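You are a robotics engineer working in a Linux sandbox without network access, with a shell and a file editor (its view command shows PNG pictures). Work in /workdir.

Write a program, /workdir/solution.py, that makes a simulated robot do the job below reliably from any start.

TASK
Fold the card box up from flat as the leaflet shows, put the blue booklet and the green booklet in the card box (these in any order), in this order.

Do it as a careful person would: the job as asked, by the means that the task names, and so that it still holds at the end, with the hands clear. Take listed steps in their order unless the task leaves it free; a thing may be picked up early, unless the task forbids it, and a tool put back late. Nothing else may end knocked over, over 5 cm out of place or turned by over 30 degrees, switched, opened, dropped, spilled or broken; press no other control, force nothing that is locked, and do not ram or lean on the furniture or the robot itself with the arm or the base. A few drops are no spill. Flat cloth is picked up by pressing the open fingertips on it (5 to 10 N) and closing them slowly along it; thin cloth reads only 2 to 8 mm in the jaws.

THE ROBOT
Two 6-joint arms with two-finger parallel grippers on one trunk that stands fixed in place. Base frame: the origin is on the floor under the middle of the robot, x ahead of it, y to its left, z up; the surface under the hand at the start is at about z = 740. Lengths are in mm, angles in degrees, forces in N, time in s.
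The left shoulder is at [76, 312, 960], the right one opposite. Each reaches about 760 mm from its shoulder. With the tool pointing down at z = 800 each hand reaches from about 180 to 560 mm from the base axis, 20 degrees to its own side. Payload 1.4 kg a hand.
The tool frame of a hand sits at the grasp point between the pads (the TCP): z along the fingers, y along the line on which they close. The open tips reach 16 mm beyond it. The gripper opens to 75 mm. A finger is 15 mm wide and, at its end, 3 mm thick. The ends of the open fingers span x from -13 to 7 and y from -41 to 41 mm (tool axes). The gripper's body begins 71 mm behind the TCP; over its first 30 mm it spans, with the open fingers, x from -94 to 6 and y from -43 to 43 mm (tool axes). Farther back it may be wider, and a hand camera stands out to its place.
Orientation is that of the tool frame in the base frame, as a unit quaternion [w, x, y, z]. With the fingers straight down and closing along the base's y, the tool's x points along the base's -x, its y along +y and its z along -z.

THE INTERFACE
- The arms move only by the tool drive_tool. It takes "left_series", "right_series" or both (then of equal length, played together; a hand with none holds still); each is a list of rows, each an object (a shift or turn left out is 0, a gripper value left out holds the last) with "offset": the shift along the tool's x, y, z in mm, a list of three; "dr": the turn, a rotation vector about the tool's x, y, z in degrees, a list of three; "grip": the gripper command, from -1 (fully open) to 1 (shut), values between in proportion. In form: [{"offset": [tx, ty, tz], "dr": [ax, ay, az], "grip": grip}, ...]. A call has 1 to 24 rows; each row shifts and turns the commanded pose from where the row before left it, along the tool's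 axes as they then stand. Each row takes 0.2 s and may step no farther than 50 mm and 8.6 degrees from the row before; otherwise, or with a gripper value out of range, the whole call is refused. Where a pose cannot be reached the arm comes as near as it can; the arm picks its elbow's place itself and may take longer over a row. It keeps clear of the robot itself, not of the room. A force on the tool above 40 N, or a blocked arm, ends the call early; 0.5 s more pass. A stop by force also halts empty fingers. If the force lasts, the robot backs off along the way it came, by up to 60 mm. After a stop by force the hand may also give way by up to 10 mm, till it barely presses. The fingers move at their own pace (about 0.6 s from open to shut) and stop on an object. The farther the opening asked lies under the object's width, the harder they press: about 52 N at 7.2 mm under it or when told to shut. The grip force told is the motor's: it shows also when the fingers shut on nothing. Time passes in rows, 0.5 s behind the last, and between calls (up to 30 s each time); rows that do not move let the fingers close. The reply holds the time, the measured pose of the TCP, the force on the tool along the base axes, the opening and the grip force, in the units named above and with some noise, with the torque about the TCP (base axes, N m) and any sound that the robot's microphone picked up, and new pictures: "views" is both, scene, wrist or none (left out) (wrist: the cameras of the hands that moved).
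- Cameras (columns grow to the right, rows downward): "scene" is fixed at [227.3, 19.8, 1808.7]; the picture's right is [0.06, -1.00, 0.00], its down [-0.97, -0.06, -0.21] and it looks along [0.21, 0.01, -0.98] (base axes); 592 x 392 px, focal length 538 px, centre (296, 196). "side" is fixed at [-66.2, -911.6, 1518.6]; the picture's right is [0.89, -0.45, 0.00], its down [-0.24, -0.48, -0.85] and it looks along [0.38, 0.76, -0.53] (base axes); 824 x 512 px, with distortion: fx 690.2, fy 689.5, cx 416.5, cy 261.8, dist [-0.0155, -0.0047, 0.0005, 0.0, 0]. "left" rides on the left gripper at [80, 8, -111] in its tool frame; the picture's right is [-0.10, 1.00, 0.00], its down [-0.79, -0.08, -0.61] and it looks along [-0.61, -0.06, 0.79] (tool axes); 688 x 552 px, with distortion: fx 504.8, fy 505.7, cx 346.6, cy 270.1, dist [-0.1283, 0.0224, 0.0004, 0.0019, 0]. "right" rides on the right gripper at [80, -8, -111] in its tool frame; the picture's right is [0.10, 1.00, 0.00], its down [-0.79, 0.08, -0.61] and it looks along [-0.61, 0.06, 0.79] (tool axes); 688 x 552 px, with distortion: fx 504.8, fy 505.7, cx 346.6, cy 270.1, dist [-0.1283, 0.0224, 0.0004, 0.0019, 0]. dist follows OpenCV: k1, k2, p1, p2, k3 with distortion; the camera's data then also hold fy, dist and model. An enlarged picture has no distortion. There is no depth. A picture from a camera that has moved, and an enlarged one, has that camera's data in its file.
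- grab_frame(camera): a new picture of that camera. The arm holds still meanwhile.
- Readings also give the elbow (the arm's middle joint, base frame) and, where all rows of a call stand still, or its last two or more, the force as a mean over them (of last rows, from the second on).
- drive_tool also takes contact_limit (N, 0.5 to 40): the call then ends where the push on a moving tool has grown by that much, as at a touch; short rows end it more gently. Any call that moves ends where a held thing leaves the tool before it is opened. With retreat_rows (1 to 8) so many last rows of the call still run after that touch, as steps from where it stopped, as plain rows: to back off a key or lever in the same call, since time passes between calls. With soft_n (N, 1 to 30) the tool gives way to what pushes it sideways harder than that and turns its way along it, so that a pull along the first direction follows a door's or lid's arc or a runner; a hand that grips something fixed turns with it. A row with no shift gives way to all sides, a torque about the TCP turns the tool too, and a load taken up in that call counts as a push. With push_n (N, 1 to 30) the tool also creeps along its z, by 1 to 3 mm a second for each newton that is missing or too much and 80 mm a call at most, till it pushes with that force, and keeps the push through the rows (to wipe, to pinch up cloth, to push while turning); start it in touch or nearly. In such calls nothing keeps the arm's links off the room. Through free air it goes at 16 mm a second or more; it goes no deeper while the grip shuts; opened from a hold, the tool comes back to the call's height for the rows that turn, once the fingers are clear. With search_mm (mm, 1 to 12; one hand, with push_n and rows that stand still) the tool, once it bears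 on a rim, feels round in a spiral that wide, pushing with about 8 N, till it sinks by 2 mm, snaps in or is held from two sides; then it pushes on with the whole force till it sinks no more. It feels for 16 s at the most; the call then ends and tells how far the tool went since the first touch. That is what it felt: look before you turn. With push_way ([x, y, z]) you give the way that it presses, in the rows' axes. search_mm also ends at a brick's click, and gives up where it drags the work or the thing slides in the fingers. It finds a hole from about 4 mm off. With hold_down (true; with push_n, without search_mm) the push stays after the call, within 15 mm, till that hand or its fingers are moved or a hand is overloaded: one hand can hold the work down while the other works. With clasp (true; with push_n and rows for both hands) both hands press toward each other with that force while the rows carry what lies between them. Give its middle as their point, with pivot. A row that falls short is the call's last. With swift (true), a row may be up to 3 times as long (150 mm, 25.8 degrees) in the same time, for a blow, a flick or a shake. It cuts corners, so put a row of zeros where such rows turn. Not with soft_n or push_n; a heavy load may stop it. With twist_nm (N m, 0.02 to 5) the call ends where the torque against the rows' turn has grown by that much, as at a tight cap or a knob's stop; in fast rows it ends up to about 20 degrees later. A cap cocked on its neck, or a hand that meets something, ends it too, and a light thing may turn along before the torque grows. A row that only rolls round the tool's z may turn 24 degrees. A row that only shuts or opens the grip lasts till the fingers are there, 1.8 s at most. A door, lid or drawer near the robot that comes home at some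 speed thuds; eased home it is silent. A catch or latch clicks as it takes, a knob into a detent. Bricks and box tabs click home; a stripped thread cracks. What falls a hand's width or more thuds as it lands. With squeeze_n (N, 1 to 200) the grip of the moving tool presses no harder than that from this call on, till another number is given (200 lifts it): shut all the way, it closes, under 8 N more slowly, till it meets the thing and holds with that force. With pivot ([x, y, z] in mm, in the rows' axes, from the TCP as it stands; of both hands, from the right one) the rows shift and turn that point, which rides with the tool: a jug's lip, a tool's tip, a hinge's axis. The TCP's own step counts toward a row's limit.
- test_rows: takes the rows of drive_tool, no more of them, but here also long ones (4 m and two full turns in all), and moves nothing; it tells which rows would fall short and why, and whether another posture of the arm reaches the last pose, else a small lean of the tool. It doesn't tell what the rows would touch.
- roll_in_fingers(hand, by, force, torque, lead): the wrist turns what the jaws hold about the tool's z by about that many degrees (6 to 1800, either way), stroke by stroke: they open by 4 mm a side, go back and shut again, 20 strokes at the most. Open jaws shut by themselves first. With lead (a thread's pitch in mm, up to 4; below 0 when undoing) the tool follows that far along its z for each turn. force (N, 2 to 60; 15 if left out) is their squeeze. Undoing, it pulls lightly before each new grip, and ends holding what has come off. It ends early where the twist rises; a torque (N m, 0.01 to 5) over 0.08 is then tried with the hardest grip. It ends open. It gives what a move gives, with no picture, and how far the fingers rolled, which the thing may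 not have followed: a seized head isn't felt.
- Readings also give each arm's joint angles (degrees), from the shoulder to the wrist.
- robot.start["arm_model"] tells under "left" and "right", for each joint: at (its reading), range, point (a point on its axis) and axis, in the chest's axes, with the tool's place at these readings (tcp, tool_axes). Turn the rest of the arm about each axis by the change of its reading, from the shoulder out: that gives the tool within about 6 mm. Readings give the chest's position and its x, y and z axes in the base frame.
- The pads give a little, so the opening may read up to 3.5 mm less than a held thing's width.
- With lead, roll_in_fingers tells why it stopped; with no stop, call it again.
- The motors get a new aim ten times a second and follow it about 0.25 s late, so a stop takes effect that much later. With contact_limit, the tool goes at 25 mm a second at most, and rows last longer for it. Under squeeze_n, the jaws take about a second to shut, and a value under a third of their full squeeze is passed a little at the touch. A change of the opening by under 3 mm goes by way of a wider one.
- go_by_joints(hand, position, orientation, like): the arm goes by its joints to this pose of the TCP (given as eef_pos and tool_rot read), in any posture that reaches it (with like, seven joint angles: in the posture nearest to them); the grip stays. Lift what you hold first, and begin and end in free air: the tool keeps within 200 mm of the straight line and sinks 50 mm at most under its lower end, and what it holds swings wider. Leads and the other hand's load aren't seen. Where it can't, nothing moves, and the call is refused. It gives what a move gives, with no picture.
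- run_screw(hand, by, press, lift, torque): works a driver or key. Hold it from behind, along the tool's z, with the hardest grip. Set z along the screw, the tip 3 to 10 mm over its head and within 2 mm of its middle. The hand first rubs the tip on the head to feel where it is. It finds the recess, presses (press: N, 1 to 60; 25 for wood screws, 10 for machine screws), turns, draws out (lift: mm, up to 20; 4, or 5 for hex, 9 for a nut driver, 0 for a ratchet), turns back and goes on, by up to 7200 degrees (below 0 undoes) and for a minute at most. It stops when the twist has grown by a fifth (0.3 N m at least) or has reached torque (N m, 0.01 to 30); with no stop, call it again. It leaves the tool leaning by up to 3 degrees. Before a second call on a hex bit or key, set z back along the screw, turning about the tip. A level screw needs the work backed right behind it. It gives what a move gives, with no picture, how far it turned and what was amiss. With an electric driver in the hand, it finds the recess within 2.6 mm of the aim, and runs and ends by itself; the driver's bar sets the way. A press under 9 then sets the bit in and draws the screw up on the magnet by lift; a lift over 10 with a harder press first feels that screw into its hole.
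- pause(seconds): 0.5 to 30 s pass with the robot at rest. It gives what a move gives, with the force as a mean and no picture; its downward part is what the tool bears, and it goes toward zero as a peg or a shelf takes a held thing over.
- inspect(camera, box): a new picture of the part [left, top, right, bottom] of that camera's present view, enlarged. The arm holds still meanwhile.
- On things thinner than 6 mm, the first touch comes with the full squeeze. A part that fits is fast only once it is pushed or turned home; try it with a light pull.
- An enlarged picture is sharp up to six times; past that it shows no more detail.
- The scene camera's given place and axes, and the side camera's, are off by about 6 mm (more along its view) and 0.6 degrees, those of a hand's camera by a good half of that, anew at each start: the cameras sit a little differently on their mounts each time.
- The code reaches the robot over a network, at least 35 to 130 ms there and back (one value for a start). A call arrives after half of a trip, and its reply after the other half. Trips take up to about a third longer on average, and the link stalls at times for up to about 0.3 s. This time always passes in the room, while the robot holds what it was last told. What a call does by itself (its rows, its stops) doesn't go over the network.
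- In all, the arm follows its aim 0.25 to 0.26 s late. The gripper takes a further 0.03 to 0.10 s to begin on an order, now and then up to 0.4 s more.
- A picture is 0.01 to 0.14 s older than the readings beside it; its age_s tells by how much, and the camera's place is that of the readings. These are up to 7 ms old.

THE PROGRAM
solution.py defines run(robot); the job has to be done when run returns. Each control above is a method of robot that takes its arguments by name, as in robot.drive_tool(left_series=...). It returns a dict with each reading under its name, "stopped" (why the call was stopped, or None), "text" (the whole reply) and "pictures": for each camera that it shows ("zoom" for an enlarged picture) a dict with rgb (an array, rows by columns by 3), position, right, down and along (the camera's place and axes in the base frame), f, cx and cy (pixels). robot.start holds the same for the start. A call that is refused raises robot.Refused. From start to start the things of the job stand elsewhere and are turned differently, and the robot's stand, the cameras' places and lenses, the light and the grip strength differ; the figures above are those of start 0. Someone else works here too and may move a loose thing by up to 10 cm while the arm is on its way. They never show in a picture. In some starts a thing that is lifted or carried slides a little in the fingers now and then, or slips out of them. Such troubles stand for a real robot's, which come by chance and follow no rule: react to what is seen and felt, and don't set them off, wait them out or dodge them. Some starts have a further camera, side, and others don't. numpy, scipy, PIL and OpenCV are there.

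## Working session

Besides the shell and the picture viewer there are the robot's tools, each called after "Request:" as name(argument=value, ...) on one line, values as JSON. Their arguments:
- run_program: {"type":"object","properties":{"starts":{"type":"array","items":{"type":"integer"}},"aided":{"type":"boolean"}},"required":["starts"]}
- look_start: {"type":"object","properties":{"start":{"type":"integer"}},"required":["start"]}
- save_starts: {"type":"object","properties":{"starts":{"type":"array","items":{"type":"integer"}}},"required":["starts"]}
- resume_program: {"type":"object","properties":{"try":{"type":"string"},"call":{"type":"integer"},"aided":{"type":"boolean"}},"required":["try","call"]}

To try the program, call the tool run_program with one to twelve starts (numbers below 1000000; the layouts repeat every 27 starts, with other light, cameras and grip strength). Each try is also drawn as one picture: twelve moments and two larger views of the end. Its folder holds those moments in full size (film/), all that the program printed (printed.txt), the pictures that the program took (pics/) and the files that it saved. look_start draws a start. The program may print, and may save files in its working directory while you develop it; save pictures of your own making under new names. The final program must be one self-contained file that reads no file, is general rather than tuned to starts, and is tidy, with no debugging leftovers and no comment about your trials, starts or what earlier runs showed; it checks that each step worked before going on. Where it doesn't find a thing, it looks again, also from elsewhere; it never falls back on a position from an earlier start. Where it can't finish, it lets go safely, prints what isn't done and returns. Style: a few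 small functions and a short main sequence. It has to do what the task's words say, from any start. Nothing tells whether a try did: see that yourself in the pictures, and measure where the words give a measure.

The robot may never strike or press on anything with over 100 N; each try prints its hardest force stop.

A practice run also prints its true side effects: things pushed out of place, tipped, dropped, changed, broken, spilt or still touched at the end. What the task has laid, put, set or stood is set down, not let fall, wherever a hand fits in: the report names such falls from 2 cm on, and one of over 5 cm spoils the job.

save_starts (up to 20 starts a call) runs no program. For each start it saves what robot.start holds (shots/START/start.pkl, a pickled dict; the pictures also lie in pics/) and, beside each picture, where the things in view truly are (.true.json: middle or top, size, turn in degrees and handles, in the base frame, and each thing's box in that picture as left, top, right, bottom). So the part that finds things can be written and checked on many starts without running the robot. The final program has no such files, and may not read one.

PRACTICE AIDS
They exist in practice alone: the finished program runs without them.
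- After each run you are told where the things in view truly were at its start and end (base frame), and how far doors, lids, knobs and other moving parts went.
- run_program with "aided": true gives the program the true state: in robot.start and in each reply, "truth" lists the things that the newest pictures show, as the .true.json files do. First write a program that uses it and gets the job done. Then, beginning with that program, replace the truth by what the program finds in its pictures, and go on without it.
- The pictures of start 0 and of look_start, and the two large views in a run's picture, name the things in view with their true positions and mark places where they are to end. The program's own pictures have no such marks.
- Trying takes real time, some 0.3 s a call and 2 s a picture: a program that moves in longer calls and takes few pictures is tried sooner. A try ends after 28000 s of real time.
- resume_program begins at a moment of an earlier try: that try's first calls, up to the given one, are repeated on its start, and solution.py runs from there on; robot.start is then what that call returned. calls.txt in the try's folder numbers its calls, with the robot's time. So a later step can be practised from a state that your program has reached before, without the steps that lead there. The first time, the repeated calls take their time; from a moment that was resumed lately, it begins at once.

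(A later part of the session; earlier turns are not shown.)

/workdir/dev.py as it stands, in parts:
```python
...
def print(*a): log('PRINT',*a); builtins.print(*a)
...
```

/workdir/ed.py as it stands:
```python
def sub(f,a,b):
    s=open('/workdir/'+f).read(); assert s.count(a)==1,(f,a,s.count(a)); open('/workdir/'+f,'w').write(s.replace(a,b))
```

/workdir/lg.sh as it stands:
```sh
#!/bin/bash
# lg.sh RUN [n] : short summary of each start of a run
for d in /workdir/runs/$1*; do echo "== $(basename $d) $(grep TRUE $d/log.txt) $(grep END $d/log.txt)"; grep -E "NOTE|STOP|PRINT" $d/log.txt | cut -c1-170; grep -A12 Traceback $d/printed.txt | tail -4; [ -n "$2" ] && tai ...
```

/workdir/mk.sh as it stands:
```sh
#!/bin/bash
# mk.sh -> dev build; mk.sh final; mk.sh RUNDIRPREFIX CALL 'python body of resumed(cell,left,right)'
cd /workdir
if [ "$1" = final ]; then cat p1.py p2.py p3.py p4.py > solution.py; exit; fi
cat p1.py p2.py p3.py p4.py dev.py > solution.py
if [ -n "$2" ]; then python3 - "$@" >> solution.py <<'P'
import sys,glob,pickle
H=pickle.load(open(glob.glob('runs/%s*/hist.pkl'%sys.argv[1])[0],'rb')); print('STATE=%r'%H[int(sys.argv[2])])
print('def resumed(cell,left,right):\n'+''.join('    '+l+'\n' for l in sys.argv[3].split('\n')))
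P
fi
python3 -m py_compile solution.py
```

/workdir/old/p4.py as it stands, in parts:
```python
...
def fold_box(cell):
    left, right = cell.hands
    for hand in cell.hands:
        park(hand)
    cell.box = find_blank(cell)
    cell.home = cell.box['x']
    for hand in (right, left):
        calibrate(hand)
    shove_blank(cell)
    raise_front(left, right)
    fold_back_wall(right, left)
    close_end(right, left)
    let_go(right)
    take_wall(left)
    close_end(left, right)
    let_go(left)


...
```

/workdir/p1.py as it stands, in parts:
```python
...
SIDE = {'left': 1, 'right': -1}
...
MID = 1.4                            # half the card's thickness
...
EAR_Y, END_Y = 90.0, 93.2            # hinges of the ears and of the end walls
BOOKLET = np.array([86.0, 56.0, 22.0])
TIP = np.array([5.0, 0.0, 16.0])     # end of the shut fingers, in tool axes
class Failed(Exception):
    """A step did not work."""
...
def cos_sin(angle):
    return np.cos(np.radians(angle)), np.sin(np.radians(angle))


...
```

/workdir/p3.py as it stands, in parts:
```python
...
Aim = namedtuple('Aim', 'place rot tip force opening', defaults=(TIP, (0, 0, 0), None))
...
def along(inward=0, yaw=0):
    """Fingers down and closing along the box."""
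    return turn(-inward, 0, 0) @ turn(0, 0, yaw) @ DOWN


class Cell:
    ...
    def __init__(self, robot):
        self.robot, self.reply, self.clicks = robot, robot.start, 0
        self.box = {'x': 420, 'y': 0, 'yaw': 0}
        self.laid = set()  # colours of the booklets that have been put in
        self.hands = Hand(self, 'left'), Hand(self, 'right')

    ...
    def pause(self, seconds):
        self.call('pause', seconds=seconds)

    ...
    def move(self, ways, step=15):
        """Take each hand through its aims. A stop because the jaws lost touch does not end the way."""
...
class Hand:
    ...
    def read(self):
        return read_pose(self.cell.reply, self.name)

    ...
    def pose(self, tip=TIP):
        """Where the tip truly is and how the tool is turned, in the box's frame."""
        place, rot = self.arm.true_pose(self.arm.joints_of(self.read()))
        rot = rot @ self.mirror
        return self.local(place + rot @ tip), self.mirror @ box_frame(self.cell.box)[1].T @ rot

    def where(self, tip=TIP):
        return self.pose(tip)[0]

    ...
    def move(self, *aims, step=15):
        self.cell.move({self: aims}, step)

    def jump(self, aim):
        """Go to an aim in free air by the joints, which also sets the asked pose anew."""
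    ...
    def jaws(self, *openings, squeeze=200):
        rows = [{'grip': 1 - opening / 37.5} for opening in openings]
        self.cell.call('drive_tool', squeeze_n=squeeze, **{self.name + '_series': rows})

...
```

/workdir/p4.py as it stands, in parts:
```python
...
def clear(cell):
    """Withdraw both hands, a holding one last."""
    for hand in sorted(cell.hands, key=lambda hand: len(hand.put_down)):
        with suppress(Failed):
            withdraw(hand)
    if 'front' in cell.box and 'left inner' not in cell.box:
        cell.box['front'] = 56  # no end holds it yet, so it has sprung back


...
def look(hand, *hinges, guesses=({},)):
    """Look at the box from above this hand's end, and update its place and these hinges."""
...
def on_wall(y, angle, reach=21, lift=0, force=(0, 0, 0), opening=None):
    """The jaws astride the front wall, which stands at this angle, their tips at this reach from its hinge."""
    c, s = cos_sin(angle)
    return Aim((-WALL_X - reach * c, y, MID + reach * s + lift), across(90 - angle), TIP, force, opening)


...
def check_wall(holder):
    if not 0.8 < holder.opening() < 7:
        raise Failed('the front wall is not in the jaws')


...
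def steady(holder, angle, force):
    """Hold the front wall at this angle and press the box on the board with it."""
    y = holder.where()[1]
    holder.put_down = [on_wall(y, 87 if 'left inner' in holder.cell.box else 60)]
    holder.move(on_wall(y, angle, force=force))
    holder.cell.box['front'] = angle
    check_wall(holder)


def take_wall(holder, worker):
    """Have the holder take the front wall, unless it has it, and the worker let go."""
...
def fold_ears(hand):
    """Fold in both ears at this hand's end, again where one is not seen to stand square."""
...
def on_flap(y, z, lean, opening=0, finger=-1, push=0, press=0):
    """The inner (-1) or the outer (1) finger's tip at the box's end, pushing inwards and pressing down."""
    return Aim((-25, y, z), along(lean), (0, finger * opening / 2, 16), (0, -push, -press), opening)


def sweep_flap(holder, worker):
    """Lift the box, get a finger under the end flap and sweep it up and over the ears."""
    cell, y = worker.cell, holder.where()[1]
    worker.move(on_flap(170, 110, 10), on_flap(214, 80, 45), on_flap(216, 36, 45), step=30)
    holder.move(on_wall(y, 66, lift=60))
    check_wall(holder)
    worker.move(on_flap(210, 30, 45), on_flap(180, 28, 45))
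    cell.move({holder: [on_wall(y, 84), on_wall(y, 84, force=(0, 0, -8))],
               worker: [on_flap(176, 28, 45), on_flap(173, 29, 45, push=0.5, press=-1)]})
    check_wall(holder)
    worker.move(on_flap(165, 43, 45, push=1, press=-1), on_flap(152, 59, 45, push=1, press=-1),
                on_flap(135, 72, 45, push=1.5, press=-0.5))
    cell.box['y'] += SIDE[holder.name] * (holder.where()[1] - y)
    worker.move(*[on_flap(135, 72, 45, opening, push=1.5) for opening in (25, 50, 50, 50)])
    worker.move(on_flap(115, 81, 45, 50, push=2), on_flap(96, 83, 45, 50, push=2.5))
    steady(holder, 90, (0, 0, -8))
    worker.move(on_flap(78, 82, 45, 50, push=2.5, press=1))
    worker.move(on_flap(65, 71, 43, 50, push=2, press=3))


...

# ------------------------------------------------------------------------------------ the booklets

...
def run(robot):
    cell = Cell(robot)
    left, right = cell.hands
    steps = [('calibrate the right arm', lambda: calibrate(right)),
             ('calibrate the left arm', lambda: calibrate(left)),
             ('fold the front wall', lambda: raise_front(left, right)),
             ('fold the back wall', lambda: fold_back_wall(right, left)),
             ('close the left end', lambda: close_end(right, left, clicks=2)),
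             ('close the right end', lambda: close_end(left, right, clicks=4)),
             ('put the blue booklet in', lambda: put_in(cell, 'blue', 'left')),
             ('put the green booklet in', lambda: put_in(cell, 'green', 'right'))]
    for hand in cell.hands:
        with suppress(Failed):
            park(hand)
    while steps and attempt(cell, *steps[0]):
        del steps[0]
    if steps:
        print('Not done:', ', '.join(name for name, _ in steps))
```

```bash
cd /workdir; mkdir -p old/v67; cp p?.py old/v67/; python3 - <<'E'
import re
from ed import sub
s=open('p4.py').read()
a=s.index('def sweep_flap'); b=s.index('# ------------------------------------------------------------------------------------ the booklets')
new='''def flap_angles(end, outer, top, inner):
    return {f'{end} outer': outer, f'{end} top': top, f'{end} inner': inner}


def follow(holder, grip):
    """Note how far the box has been pushed along with the hand that holds it at this y."""
    check_wall(holder)
    holder.cell.box['y'] += SIDE[holder.name] * (holder.where()[1] - grip)


def sweep_flap(holder, worker, grip):
    """Lift the box, get a finger under the end flap and sweep it up and over the ears."""
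    worker.jump(on_flap(170, 120, 10))
    worker.move(on_flap(170, 110, 10), on_flap(214, 80, 45), on_flap(216, 36, 45), step=30)
    holder.move(on_wall(grip, 66, lift=60))
    check_wall(holder)
    worker.move(on_flap(210, 30, 45), on_flap(180, 28, 45))
    worker.cell.move({holder: [on_wall(grip, 84), on_wall(grip, 84, force=(0, 0, -6))],
                      worker: [on_flap(176, 28, 45), on_flap(173, 29, 45, push=0.5, press=-1)]})
    steady(holder, 84, (0, 0, -10))
    follow(holder, grip)
    worker.move(on_flap(165, 43, 45, push=1, press=-1), on_flap(152, 59, 45, push=1, press=-1),
                on_flap(135, 72, 45, push=1.5, press=-0.5))
    worker.cell.box.update(flap_angles(worker.name, 50, 10, 5))
    worker.move(*[on_flap(135, 72, 45, opening, push=1.5) for opening in (25, 50, 50, 50)])
    worker.move(on_flap(115, 81, 45, 50, push=2), on_flap(96, 83, 45, 50, push=2.5))
    steady(holder, 90, (0, -2, -12))
    for aim in on_flap(78, 82, 45, 50, push=2.5, press=1), on_flap(65, 71, 43, 50, push=2, press=3):
        follow(holder, grip)
        worker.move(aim)


def crease_flap(holder, worker, grip):
    """Prop the flap's outer wall with one finger, and fold the rest of it over with the other."""
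    for z, opening, press in ((33, 42, 4), (33, 34, 6), (33, 27, 9), (30, 24, 12)):
        follow(holder, grip)
        aim = on_flap(96, z, 45, opening, 1, 3, press)
        worker.move(aim, aim)
        if worker.where(aim.tip)[2] < 15:
            raise Failed('the finger has slid off the flap')
    worker.cell.pause(2)
    follow(holder, grip)


def roll_flap_in(hand):
    """Roll the flap's inner wall down, pinch the two walls together and rock their tabs into the slots."""
    def astride(y, z, lean, opening=None, press=0):
        return Aim((-25, y, z), along(lean), (0, 0, 0), (0, 0, -press), opening)

    hand.move(on_flap(96, 30, 40, 30, 1, 2, 8), on_flap(96, 30, 30, 40, 1, 2, 5), on_flap(96, 28, 20, 42, 1, 2, 4),
              on_flap(96, 26, 10, 38, 1, 1, 4))
    hand.move(astride(81, 36, 0, 31, 3), astride(83, 26, -2, 26, 5))
    hand.move(astride(87, 26, -2, press=3))
    hand.jaws(*[0] * 8, squeeze=32)
    if not 5.5 < hand.opening() < 18:
        raise Failed('the end wall is not in the jaws')
    for lean in (-8, -14):
        if hand.cell.clicks < TABS:
            hand.move(astride(90, hand.where((0, 0, 0))[2], lean, press=10))
    hand.move(Aim(*hand.pose()))
    hand.jaws(22, 22)
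    hand.move(astride(88, 35, 0), astride(88, 100, 0))


def press_ridge(hand, x):
    """Press the top of the end wall with the back of a finger till its tabs have clicked."""
    at = lambda z, press=0: Aim((x, 86, z), along(55), (0, 8, 0), (0, 0, -press), 0)
    hand.jump(at(105))
    hand.move(at(62), step=25)
    for press in (4, 10, 16, 22):
        if hand.cell.clicks < TABS and hand.where((0, 8, 0))[2] > 44:
            hand.move(at(52, press), at(52, press), step=10)
    hand.move(at(56), at(105), step=20)


def close_end(holder, worker):
    """Close the worker's end of the box. It is locked once its tabs have been heard to click."""
    cell, end = worker.cell, worker.name
    take_wall(holder, worker)
    steady(holder, 89, (0, 0, -8))
    if f'{end} outer' in cell.box:  # the flap has been up before, and hides the ears
        shapes = (50, 10, 5), (75, 15, 5), (55, 55, 10), (90, 80, 100)
        look(worker, f'{end} outer', f'{end} top', guesses=[flap_angles(end, *shape) for shape in shapes])
    else:
        fold_ears(worker)
    grip = holder.where()[1]
    sweep_flap(holder, worker, grip)
    crease_flap(holder, worker, grip)
    roll_flap_in(worker)
    for x in (-10, 25):
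        if cell.clicks < TABS:
            follow(holder, grip)
            press_ridge(worker, x)
    if cell.clicks < TABS:
        raise Failed(f'the tabs of the {end} end have not clicked')
    cell.box.update(flap_angles(end, 90, 80, 100))
    cell.clicks, cell.front_rest = 0, 87
    steady(holder, 88, (0, 0, -3))


'''
open('p4.py','w').write(s[:a]+new+s[b:])
sub('p4.py','''    if 'front' in cell.box and 'left inner' not in cell.box:
        cell.box['front'] = 56  # no end holds it yet, so it has sprung back
''','''    if 'front' in cell.box:
        cell.box['front'] = cell.front_rest
''')
sub('p4.py','''    y = holder.where()[1]
    holder.put_down = [on_wall(y, 87 if 'left inner' in holder.cell.box else 60)]
    holder.move(on_wall(y, angle, force=force))
''','''    (_, y, z), rot = holder.pose()
    reach = np.clip((z - MID) / np.hypot(*rot[1:, 2]) * np.hypot(*rot[1:, 2]) / np.sqrt(1 - rot[2, 1] ** 2), 14, 32)
    holder.put_down = [on_wall(y, holder.cell.front_rest, reach)]
    holder.move(on_wall(y, angle, reach, force=force))
''')
sub('p4.py',"reach = np.clip((z - MID) / np.hypot(*rot[1:, 2]) * np.hypot(*rot[1:, 2]) / np.sqrt(1 - rot[2, 1] ** 2), 14, 32)","reach = np.clip((z - MID) / abs(rot[0, 1]), 14, 32)")
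sub('p4.py',"close_end(right, left, clicks=2)","close_end(right, left)")
sub('p4.py',"close_end(left, right, clicks=4)","close_end(left, right)")
sub('p3.py',"        self.laid = set()  # colours of the booklets that have been put in\n","        self.front_rest = 58  # the angle to which the front wall springs back when it is let go\n        self.laid = set()     # colours of the booklets that have been put in\n")
sub('p1.py',"BOOKLET = np","TABS = 2                             # of each end flap; each clicks as it goes into its slot\nBOOKLET = np")
E
./mk.sh; python3 - <<'E'
exec(open('/workdir/p1.py').read()+open('/workdir/p2.py').read()+open('/workdir/p3.py').read()+open('/workdir/p4.py').read())
for a in (65,84,98): print(a,on_wall(32,a).rot[0,1],np.sin(np.radians(a)))
E
```

```text
65 0.9063077870366499 0.9063077870366499
84 0.9945218953682733 0.9945218953682733
98 0.9902680687415704 0.9902680687415704
```

```bash
cd /workdir; python3 - <<'E'
from ed import sub
sub('p4.py','''    if 'front' in cell.box:
        cell.box['front'] = cell.front_rest
''','')
sub('p4.py','''    (_, y, z), rot = holder.pose()
    reach = np.clip((z - MID) / abs(rot[0, 1]), 14, 32)
    holder.put_down = [on_wall(y, holder.cell.front_rest, reach)]
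''','''    _, y, z = holder.where()
    reach = np.clip((z - MID) / cos_sin(holder.cell.box['front'])[1], 14, 32)
    holder.put_down = [on_wall(y, angle, reach)]
''')
sub('p3.py',"        self.front_rest = 58  # the angle to which the front wall springs back when it is let go\n        self.laid = set()     # colours","        self.laid = set()  # colours")
s=open('p4.py').read()
a=s.index('def close_end'); b=s.index('# ------------------------------------------------------------------------------------ the booklets')
new='''def fold_end(holder, worker):
    cell, end = worker.cell, worker.name
    take_wall(holder, worker)
    steady(holder, 89, (0, 0, -8))
    if f'{end} outer' in cell.box:  # the flap has been up before, and hides the ears
        shapes = (50, 10, 5), (75, 15, 5), (55, 55, 10), (90, 80, 100)
        look(worker, f'{end} outer', f'{end} top', guesses=[flap_angles(end, *shape) for shape in shapes])
    else:
        fold_ears(worker)
    grip = holder.where()[1]
    sweep_flap(holder, worker, grip)
    crease_flap(holder, worker, grip)
    roll_flap_in(worker)
    for x in (-10, 25):
        if cell.clicks < TABS:
            follow(holder, grip)
            press_ridge(worker, x)


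def close_end(holder, worker):
    """Close the worker's end of the box. It is locked once its tabs have been heard to click."""
    cell = worker.cell
    if cell.clicks < TABS:
        fold_end(holder, worker)
    if cell.clicks < TABS:
        raise Failed('its tabs have not clicked')
    cell.box.update(flap_angles(worker.name, 90, 80, 100))
    cell.clicks = 0


'''
open('p4.py','w').write(s[:a]+new+s[b:])
E
./mk.sh
```

```text
(no output)
```

Request:
run_program(starts=[8,0,3,4], aided=true)

```text
start 8: the program ran to its end; ended at 406 s after 273 calls; force stops 0; side effects: none; picture: runs/067_start8/film.png
truly, at the start (base frame, mm): card box middle [416.0, 20.0, 753.0], turned -89.0 degrees; blue booklet middle [438.0, 284.0, 763.0], turned -76.0 degrees; card box inside top [420.0, 20.0, 755.0], turned -89.0 degrees; green booklet middle [320.0, -234.0, 763.0], turned 131.0 degrees; card box right front ear middle [333.0, -98.0, 753.0], turned to 0.0 degrees (shut 90.0, open 0.0); card box front wall middle [330.0, 19.0, 753.0], turned to 0.0 degrees (shut 90.0, open 0.0); card box right outer wall middle [418.0, -97.0, 753.0], turned to 0.0 degrees (shut 90.0, open 0.0); card box right wall top middle [418.0, -125.0, 753.0], turned to 0.0 degrees (shut 90.0, open 0.0); card box right inner wall middle [418.0, -152.0, 753.0], turned to 0.0 degrees (shut 90.0, open 0.0); blue work board middle [406.0, 20.0, 746.0], turned -89.0 degrees; card box left front ear middle [330.0, 136.0, 753.0], turned to 0.0 degrees (shut 90.0, open 0.0); card box right back ear middle [502.0, -95.0, 753.0], turned to 0.0 degrees (shut 90.0, open 0.0); card box back wall middle [501.0, 21.0, 753.0], turned to 0.0 degrees (shut 90.0, open 0.0);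 card box left outer wall middle [414.0, 138.0, 753.0], turned to 0.0 degrees (shut 90.0, open 0.0); card box left wall top middle [414.0, 165.0, 753.0], turned to 0.0 degrees (shut 90.0, open 0.0); card box left inner wall middle [413.0, 192.0, 753.0], turned to 0.0 degrees (shut 90.0, open 0.0)
truly, at the end (base frame, mm): card box middle [418.0, 10.0, 753.0], turned -89.0 degrees; blue booklet middle [416.0, 45.0, 766.0], turned -89.0 degrees; card box inside top [422.0, 10.0, 755.0], turned -89.0 degrees; green booklet middle [422.0, -27.0, 766.0], turned 91.0 degrees; blue paste cloth middle [582.0, -620.0, 767.0], its own corners [[643.0, -620.0, 755.0], [602.0, -696.0, 746.0], [651.0, -654.0, 746.0], [542.0, -529.0, 741.0]], 20% lying open; card box left front ear middle [382.0, 100.0, 777.0], turned to 89.5 degrees (shut 90.0, open 0.0); card box left wall top middle [417.0, 100.0, 802.0], turned to 80.2 degrees (shut 90.0, open 0.0); card box left outer wall middle [417.0, 104.0, 778.0], turned to 89.5 degrees (shut 90.0, open 0.0)
truly, parts that move: card box right front ear turns from 90 (shut) to 0 (open) degrees: 0 at the start, 0 to 158 on the way, 89.5 at the end; card box front wall turns from 90 (shut) to 0 (open) degrees: 0 at the start, 0 to 93.4 on the way, 89.1 at the end; card box right outer wall turns from 90 (shut) to 0 (open) degrees: 0 at the start, 0 to 90.6 on the way, 89.5 at the end; card box right wall top turns from 90 (shut) to 0 (open) degrees: 0 at the start, 0 to 99.7 on the way, 80.6 at the end; card box right inner wall turns from 90 (shut) to 0 (open) degrees: 0 at the start, 0 to 112.2 on the way, 98.5 at the end; card box left front ear turns from 90 (shut) to 0 (open) degrees: 0 at the start, 0 to 159.2 on the way, 89.5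 at the end; card box right back ear turns from 90 (shut) to 0 (open) degrees: 0 at the start, -28.5 to 158.7 on the way, 89.5 at the end; card box back wall turns from 90 (shut) to 0 (open) degrees: 0 at the start, 0 to 148.9 on the way, 88.6 at the end
Trying to put the green booklet in: the booklet is not in the jaws

start 0: the program ran to its end; ended at 381 s after 251 calls; force stops 0; side effects: none; picture: runs/067_start0/film.png
truly, at the start (base frame, mm): card box middle [465.0, 30.0, 753.0], turned -91.0 degrees; blue booklet middle [439.0, 358.0, 763.0], turned 36.0 degrees; card box inside top [469.0, 30.0, 755.0], turned -91.0 degrees; green booklet middle [462.0, -293.0, 763.0], turned -82.0 degrees; card box right front ear middle [379.0, -86.0, 753.0], turned to 0.0 degrees (shut 90.0, open 0.0); card box right wall top middle [463.0, -115.0, 753.0], turned to 0.0 degrees (shut 90.0, open 0.0); card box right inner wall middle [463.0, -142.0, 753.0], turned to 0.0 degrees (shut 90.0, open 0.0); card box right outer wall middle [463.0, -87.0, 753.0], turned to 0.0 degrees (shut 90.0, open 0.0); card box front wall middle [379.0, 31.0, 753.0], turned to 0.0 degrees (shut 90.0, open 0.0); blue work board middle [455.0, 30.0, 746.0], turned -91.0 degrees; card box right back ear middle [548.0, -88.0, 753.0], turned to 0.0 degrees (shut 90.0, open 0.0); card box left front ear middle [382.0, 148.0, 753.0], turned to 0.0 degrees (shut 90.0, open 0.0); card box back wall middle [550.0, 29.0, 753.0], turned to 0.0 degrees (shut 90.0, open 0.0); card box left outer wall middle [466.0, 148.0, 753.0], turned to 0.0 degrees (shut 90.0, open 0.0); card box left wall top middle [467.0, 175.0, 753.0], turned to 0.0 degrees (shut 90.0, open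 0.0); card box left inner wall middle [467.0, 202.0, 753.0], turned to 0.0 degrees (shut 90.0, open 0.0)
truly, at the end (base frame, mm): card box middle [380.0, 25.0, 753.0], turned -89.0 degrees; blue booklet middle [382.0, 62.0, 766.0], turned 91.0 degrees; card box inside top [384.0, 25.0, 755.0], turned -89.0 degrees; green booklet middle [382.0, -12.0, 766.0], turned -89.0 degrees; card box left wall top middle [379.0, 115.0, 802.0], turned to 80.1 degrees (shut 90.0, open 0.0); card box left front ear middle [344.0, 115.0, 776.0], turned to 89.5 degrees (shut 90.0, open 0.0); card box left outer wall middle [379.0, 119.0, 778.0], turned to 89.5 degrees (shut 90.0, open 0.0); card box left inner wall middle [379.0, 111.0, 779.0], turned to 99.0 degrees (shut 90.0, open 0.0); card box left back ear middle [414.0, 116.0, 776.0], turned to 89.5 degrees (shut 90.0, open 0.0); blue paste cloth middle [632.0, -620.0, 767.0], its own corners [[693.0, -620.0, 755.0], [652.0, -696.0, 746.0], [701.0, -654.0, 746.0], [592.0, -529.0, 741.0]], 20% lying open
truly, parts that move: card box right front ear turns from 90 (shut) to 0 (open) degrees: 0 at the start, 0 to 157.1 on the way, 89.5 at the end; card box right wall top turns from 90 (shut) to 0 (open) degrees: 0 at the start, 0 to 99.8 on the way, 79.7 at the end; card box right inner wall turns from 90 (shut) to 0 (open) degrees: 0 at the start, 0 to 104.8 on the way, 99.3 at the end; card box right outer wall turns from 90 (shut) to 0 (open) degrees: 0 at the start, 0 to 90.6 on the way, 89.5 at the end; card box front wall turns from 90 (shut) to 0 (open) degrees: 0 at the start, 0 to 95.1 on the way, 89.8 at the end; card box right back ear turns from 90 (shut) to 0 (open) degrees: 0 at the start, -57 to 160.4 on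 the way, 89.5 at the end; card box left front ear turns from 90 (shut) to 0 (open) degrees: 0 at the start, 0 to 156.9 on the way, 89.5 at the end; card box back wall turns from 90 (shut) to 0 (open) degrees: 0 at the start, 0 to 157.4 on the way, 89.6 at the end

start 3: the program ran to its end; ended at 393 s after 250 calls; force stops 0; side effects: none; picture: runs/067_start3/film.png
truly, at the start (base frame, mm): card box middle [458.0, 95.0, 753.0], turned -90.0 degrees; blue booklet middle [422.0, 366.0, 763.0], turned -167.0 degrees; card box inside top [462.0, 95.0, 755.0], turned -90.0 degrees; green booklet middle [433.0, -245.0, 763.0], turned -86.0 degrees; card box left front ear middle [373.0, 211.0, 753.0], turned to 0.0 degrees (shut 90.0, open 0.0); card box right front ear middle [374.0, -23.0, 753.0], turned to 0.0 degrees (shut 90.0, open 0.0); card box front wall middle [372.0, 94.0, 753.0], turned to -0.0 degrees (shut 90.0, open 0.0); card box left outer wall middle [457.0, 212.0, 753.0], turned to 0.0 degrees (shut 90.0, open 0.0); card box left wall top middle [457.0, 239.0, 753.0], turned to -0.0 degrees (shut 90.0, open 0.0); card box left inner wall middle [457.0, 266.0, 753.0], turned to -0.0 degrees (shut 90.0, open 0.0); card box right inner wall middle [459.0, -77.0, 753.0], turned to -0.0 degrees (shut 90.0, open 0.0); blue work board middle [448.0, 95.0, 746.0], turned -90.0 degrees; card box right wall top middle [459.0, -50.0, 753.0], turned to -0.0 degrees (shut 90.0, open 0.0); card box right outer wall middle [459.0, -23.0, 753.0], turned to 0.0 degrees (shut 90.0, open 0.0); card box left back ear middle [542.0, 212.0, 753.0], turned to 0.0 degrees (shut 90.0, open 0.0); card box back wall middle [544.0, 95.0,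 753.0], turned to -0.0 degrees (shut 90.0, open 0.0)
truly, at the end (base frame, mm): card box middle [387.0, 93.0, 753.0], turned -87.0 degrees; blue booklet middle [393.0, 132.0, 766.0], turned -88.0 degrees; card box inside top [391.0, 93.0, 755.0], turned -87.0 degrees; green booklet middle [394.0, 57.0, 766.0], turned -87.0 degrees; card box left wall top middle [383.0, 183.0, 802.0], turned to 80.6 degrees (shut 90.0, open 0.0); card box left outer wall middle [383.0, 186.0, 778.0], turned to 89.5 degrees (shut 90.0, open 0.0); card box left inner wall middle [383.0, 179.0, 779.0], turned to 98.4 degrees (shut 90.0, open 0.0); card box left back ear middle [419.0, 184.0, 778.0], turned to 89.5 degrees (shut 90.0, open 0.0); blue paste cloth middle [632.0, -570.0, 767.0], its own corners [[693.0, -570.0, 755.0], [652.0, -646.0, 746.0], [701.0, -604.0, 746.0], [592.0, -479.0, 741.0]], 20% lying open; card box front wall middle [325.0, 90.0, 778.0], turned to 89.4 degrees (shut 90.0, open 0.0)
truly, parts that move: card box left front ear turns from 90 (shut) to 0 (open) degrees: 0 at the start, 0 to 156 on the way, 89.5 at the end; card box right front ear turns from 90 (shut) to 0 (open) degrees: 0 at the start, 0 to 157.6 on the way, 89.5 at the end; card box front wall turns from 90 (shut) to 0 (open) degrees: -0 at the start, -0 to 93.7 on the way, 89.4 at the end; card box left outer wall turns from 90 (shut) to 0 (open) degrees: 0 at the start, 0 to 90.6 on the way, 89.5 at the end; card box left wall top turns from 90 (shut) to 0 (open) degrees: -0 at the start, -0 to 99.5 on the way, 80.6 at the end; card box left inner wall turns from 90 (shut) to 0 (open) degrees: -0 at the start, -0 to 109.9 on the way, 98.4 at the end; card box right inner wall turns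 from 90 (shut) to 0 (open) degrees: -0 at the start, -0 to 110.8 on the way, 98.4 at the end; card box right wall top turns from 90 (shut) to 0 (open) degrees: -0 at the start, -0 to 99.9 on the way, 80.6 at the end

start 4: the program ran to its end; ended at 390 s after 249 calls; force stops 0; side effects: none; picture: runs/067_start4/film.png
truly, at the start (base frame, mm): card box middle [457.0, 6.0, 753.0], turned -90.0 degrees; blue booklet middle [452.0, 341.0, 763.0], turned 35.0 degrees; card box inside top [461.0, 6.0, 755.0], turned -90.0 degrees; green booklet middle [369.0, -271.0, 763.0], turned -13.0 degrees; card box right front ear middle [373.0, -111.0, 753.0], turned to 0.0 degrees (shut 90.0, open 0.0); card box left front ear middle [373.0, 123.0, 753.0], turned to 0.0 degrees (shut 90.0, open 0.0); card box front wall middle [371.0, 6.0, 753.0], turned to 0.0 degrees (shut 90.0, open 0.0); card box right outer wall middle [457.0, -111.0, 753.0], turned to 0.0 degrees (shut 90.0, open 0.0); card box left outer wall middle [457.0, 124.0, 753.0], turned to 0.0 degrees (shut 90.0, open 0.0); card box right wall top middle [457.0, -139.0, 753.0], turned to 0.0 degrees (shut 90.0, open 0.0); card box left wall top middle [457.0, 151.0, 753.0], turned to 0.0 degrees (shut 90.0, open 0.0); card box right inner wall middle [457.0, -166.0, 753.0], turned to 0.0 degrees (shut 90.0, open 0.0); card box left inner wall middle [457.0, 178.0, 753.0], turned to 0.0 degrees (shut 90.0, open 0.0); blue work board middle [447.0, 6.0, 746.0], turned -90.0 degrees; card box right back ear middle [542.0, -111.0, 753.0], turned to 0.0 degrees (shut 90.0, open 0.0); card box left back ear middle [541.0, 123.0, 753.0], turned to 0.0 degrees (shut 90.0, open 0.0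)
truly, at the end (base frame, mm): card box middle [399.0, 2.0, 753.0], turned -90.0 degrees; blue booklet middle [402.0, 40.0, 766.0], turned 90.0 degrees; card box inside top [403.0, 2.0, 755.0], turned -90.0 degrees; green booklet middle [405.0, -35.0, 766.0], turned -90.0 degrees; blue paste cloth middle [632.0, -620.0, 767.0], its own corners [[694.0, -620.0, 755.0], [652.0, -696.0, 746.0], [701.0, -654.0, 746.0], [592.0, -529.0, 741.0]], 20% lying open; card box right wall top middle [399.0, -88.0, 802.0], turned to 80.7 degrees (shut 90.0, open 0.0); card box right front ear middle [364.0, -88.0, 777.0], turned to 89.5 degrees (shut 90.0, open 0.0); card box left wall top middle [399.0, 92.0, 802.0], turned to 80.8 degrees (shut 90.0, open 0.0); card box left front ear middle [364.0, 92.0, 777.0], turned to 89.5 degrees (shut 90.0, open 0.0); card box right outer wall middle [399.0, -92.0, 778.0], turned to 89.5 degrees (shut 90.0, open 0.0)
truly, parts that move: card box right front ear turns from 90 (shut) to 0 (open) degrees: 0 at the start, 0 to 158.3 on the way, 89.5 at the end; card box left front ear turns from 90 (shut) to 0 (open) degrees: 0 at the start, 0 to 157.9 on the way, 89.5 at the end; card box front wall turns from 90 (shut) to 0 (open) degrees: 0 at the start, 0 to 93.9 on the way, 89.3 at the end; card box right outer wall turns from 90 (shut) to 0 (open) degrees: 0 at the start, 0 to 90.6 on the way, 89.5 at the end; card box left outer wall turns from 90 (shut) to 0 (open) degrees: 0 at the start, 0 to 90.6 on the way, 89.5 at the end; card box right wall top turns from 90 (shut) to 0 (open) degrees: 0 at the start, 0 to 99.9 on the way, 80.7 at the end; card box left wall top turns from 90 (shut) to 0 (open) degrees: 0 at the start, 0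 to 99.7 on the way, 80.8 at the end; card box right inner wall turns from 90 (shut) to 0 (open) degrees: 0 at the start, 0 to 110.3 on the way, 98.3 at the end
```

```bash
cd /workdir; ./lg.sh 067; grep -n -B14 -A6 "PRINT" runs/067_start8/log.txt | cut -c1-150
```

```text
== 067_start0 TRUE [465 30 753] END 251  [2 37 13] [2 -37 13]
   NOTE 140 heard: click, click
   NOTE 195 heard: click, click
== 067_start3 TRUE [458 95 753] END 250  [6 39 13] [7 -36 13]
   NOTE 137 heard: click, click
   NOTE 185 stopped in row 3 (right hand): the held thing left the tool; the commanded pose is now the measured one
   STOP 185 stopped in row 3 (right hand): the held thing left the tool; the comma
   NOTE 194 heard: click, click
== 067_start4 TRUE [457 6 753] END 249  [3 38 13] [6 -37 13]
   NOTE 137 heard: click, click
   NOTE 193 heard: click, click
== 067_start8 TRUE [416 20 753] END 273  [-2 35 13] [4 -37 13]
   NOTE 138 heard: click, click
   NOTE 187 stopped in row 3 (right hand): the held thing left the tool; the commanded pose is now the measured one
   STOP 187 stopped in row 3 (right hand): the held thing left the tool; the comma
   NOTE 201 heard: click, click
PRINT Trying to put the green booklet in: the booklet is not in the jaws
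206-231 FIT n [323, 317]  [420.9 15.7 1] box[-1.8 2.6 -0.2]
207-232 COVER blue [412.6 53.2 774] err [4.7 -1.9] 0 z 766.0 tilt 0
208-233 FIT n [322, 319]  [420.9 15.7 1] box[-1.8 2.6 -0.2]
209-234 COVER green [316.5 -218.7 774] err [4.5 -9.5] 1 z 763.0 tilt 0
210-235 pick_book:1 r op74.8  box[-2.4 3 -0.2]
211-236 pick_book:2 r [-120 241 99] e [0 0 -1] op74.8  box[-2.4 3 -0.2]
212-238 COVER green [317.2 -229.9 774] err [3.8 1.6] 0 z 763.0 tilt 0
213-239 pick_book:7 r [-108 241 64] e [0 -2 0] op74.8  box[-2.4 3 -0.2]
214-241 COVER green [316.9 -229.9 774] err [4.1 1.6] 1 z 763.0 tilt 0
215-242 pick_book:7 r [-108 242 64] e [1 -1 0] op74.8  box[-2.4 3 -0.2]
216-243 lower:2 r [-107 242 35] e [1 -1 0] op74.8  box[-2.4 3 -0.2]
217-244 lower:2 r [-107 243 -2] e [2 -1 8] op74.8  box[-2.4 3 -0.2]
218-245 pick_book:10 r [-109 244 1] e [-1 1 -1] op74.9  box[-2.4 3 -0.2]
219-246 pick_book:11 r op0.0  box[-2.4 3 -0.2]
220:PRINT Trying to put the green booklet in: the booklet is not in the jaws
221-247 withdraw:8 r op27.9  box[-2.4 3 -0.2]
222-248 withdraw:11 r [-112 247 108] e [-1 0 -2] op27.9  box[-2.4 3 -0.2]
223-249 park:4 r [-165 492 186] e [0 -1 -2] op27.9  box[-2.4 3 -0.2]
224-250 FIT n [311, 309]  [421 15.6 1] box[-1.9 2.7 -0.2]
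225-251 FIT n [317, 307]  [420.9 15.6 1] box[-1.8 2.7 -0.2]
226-252 COVER green [408.8 -209.8 774] err [4.3 -6.9] 0 z 763.0 tilt 0
```

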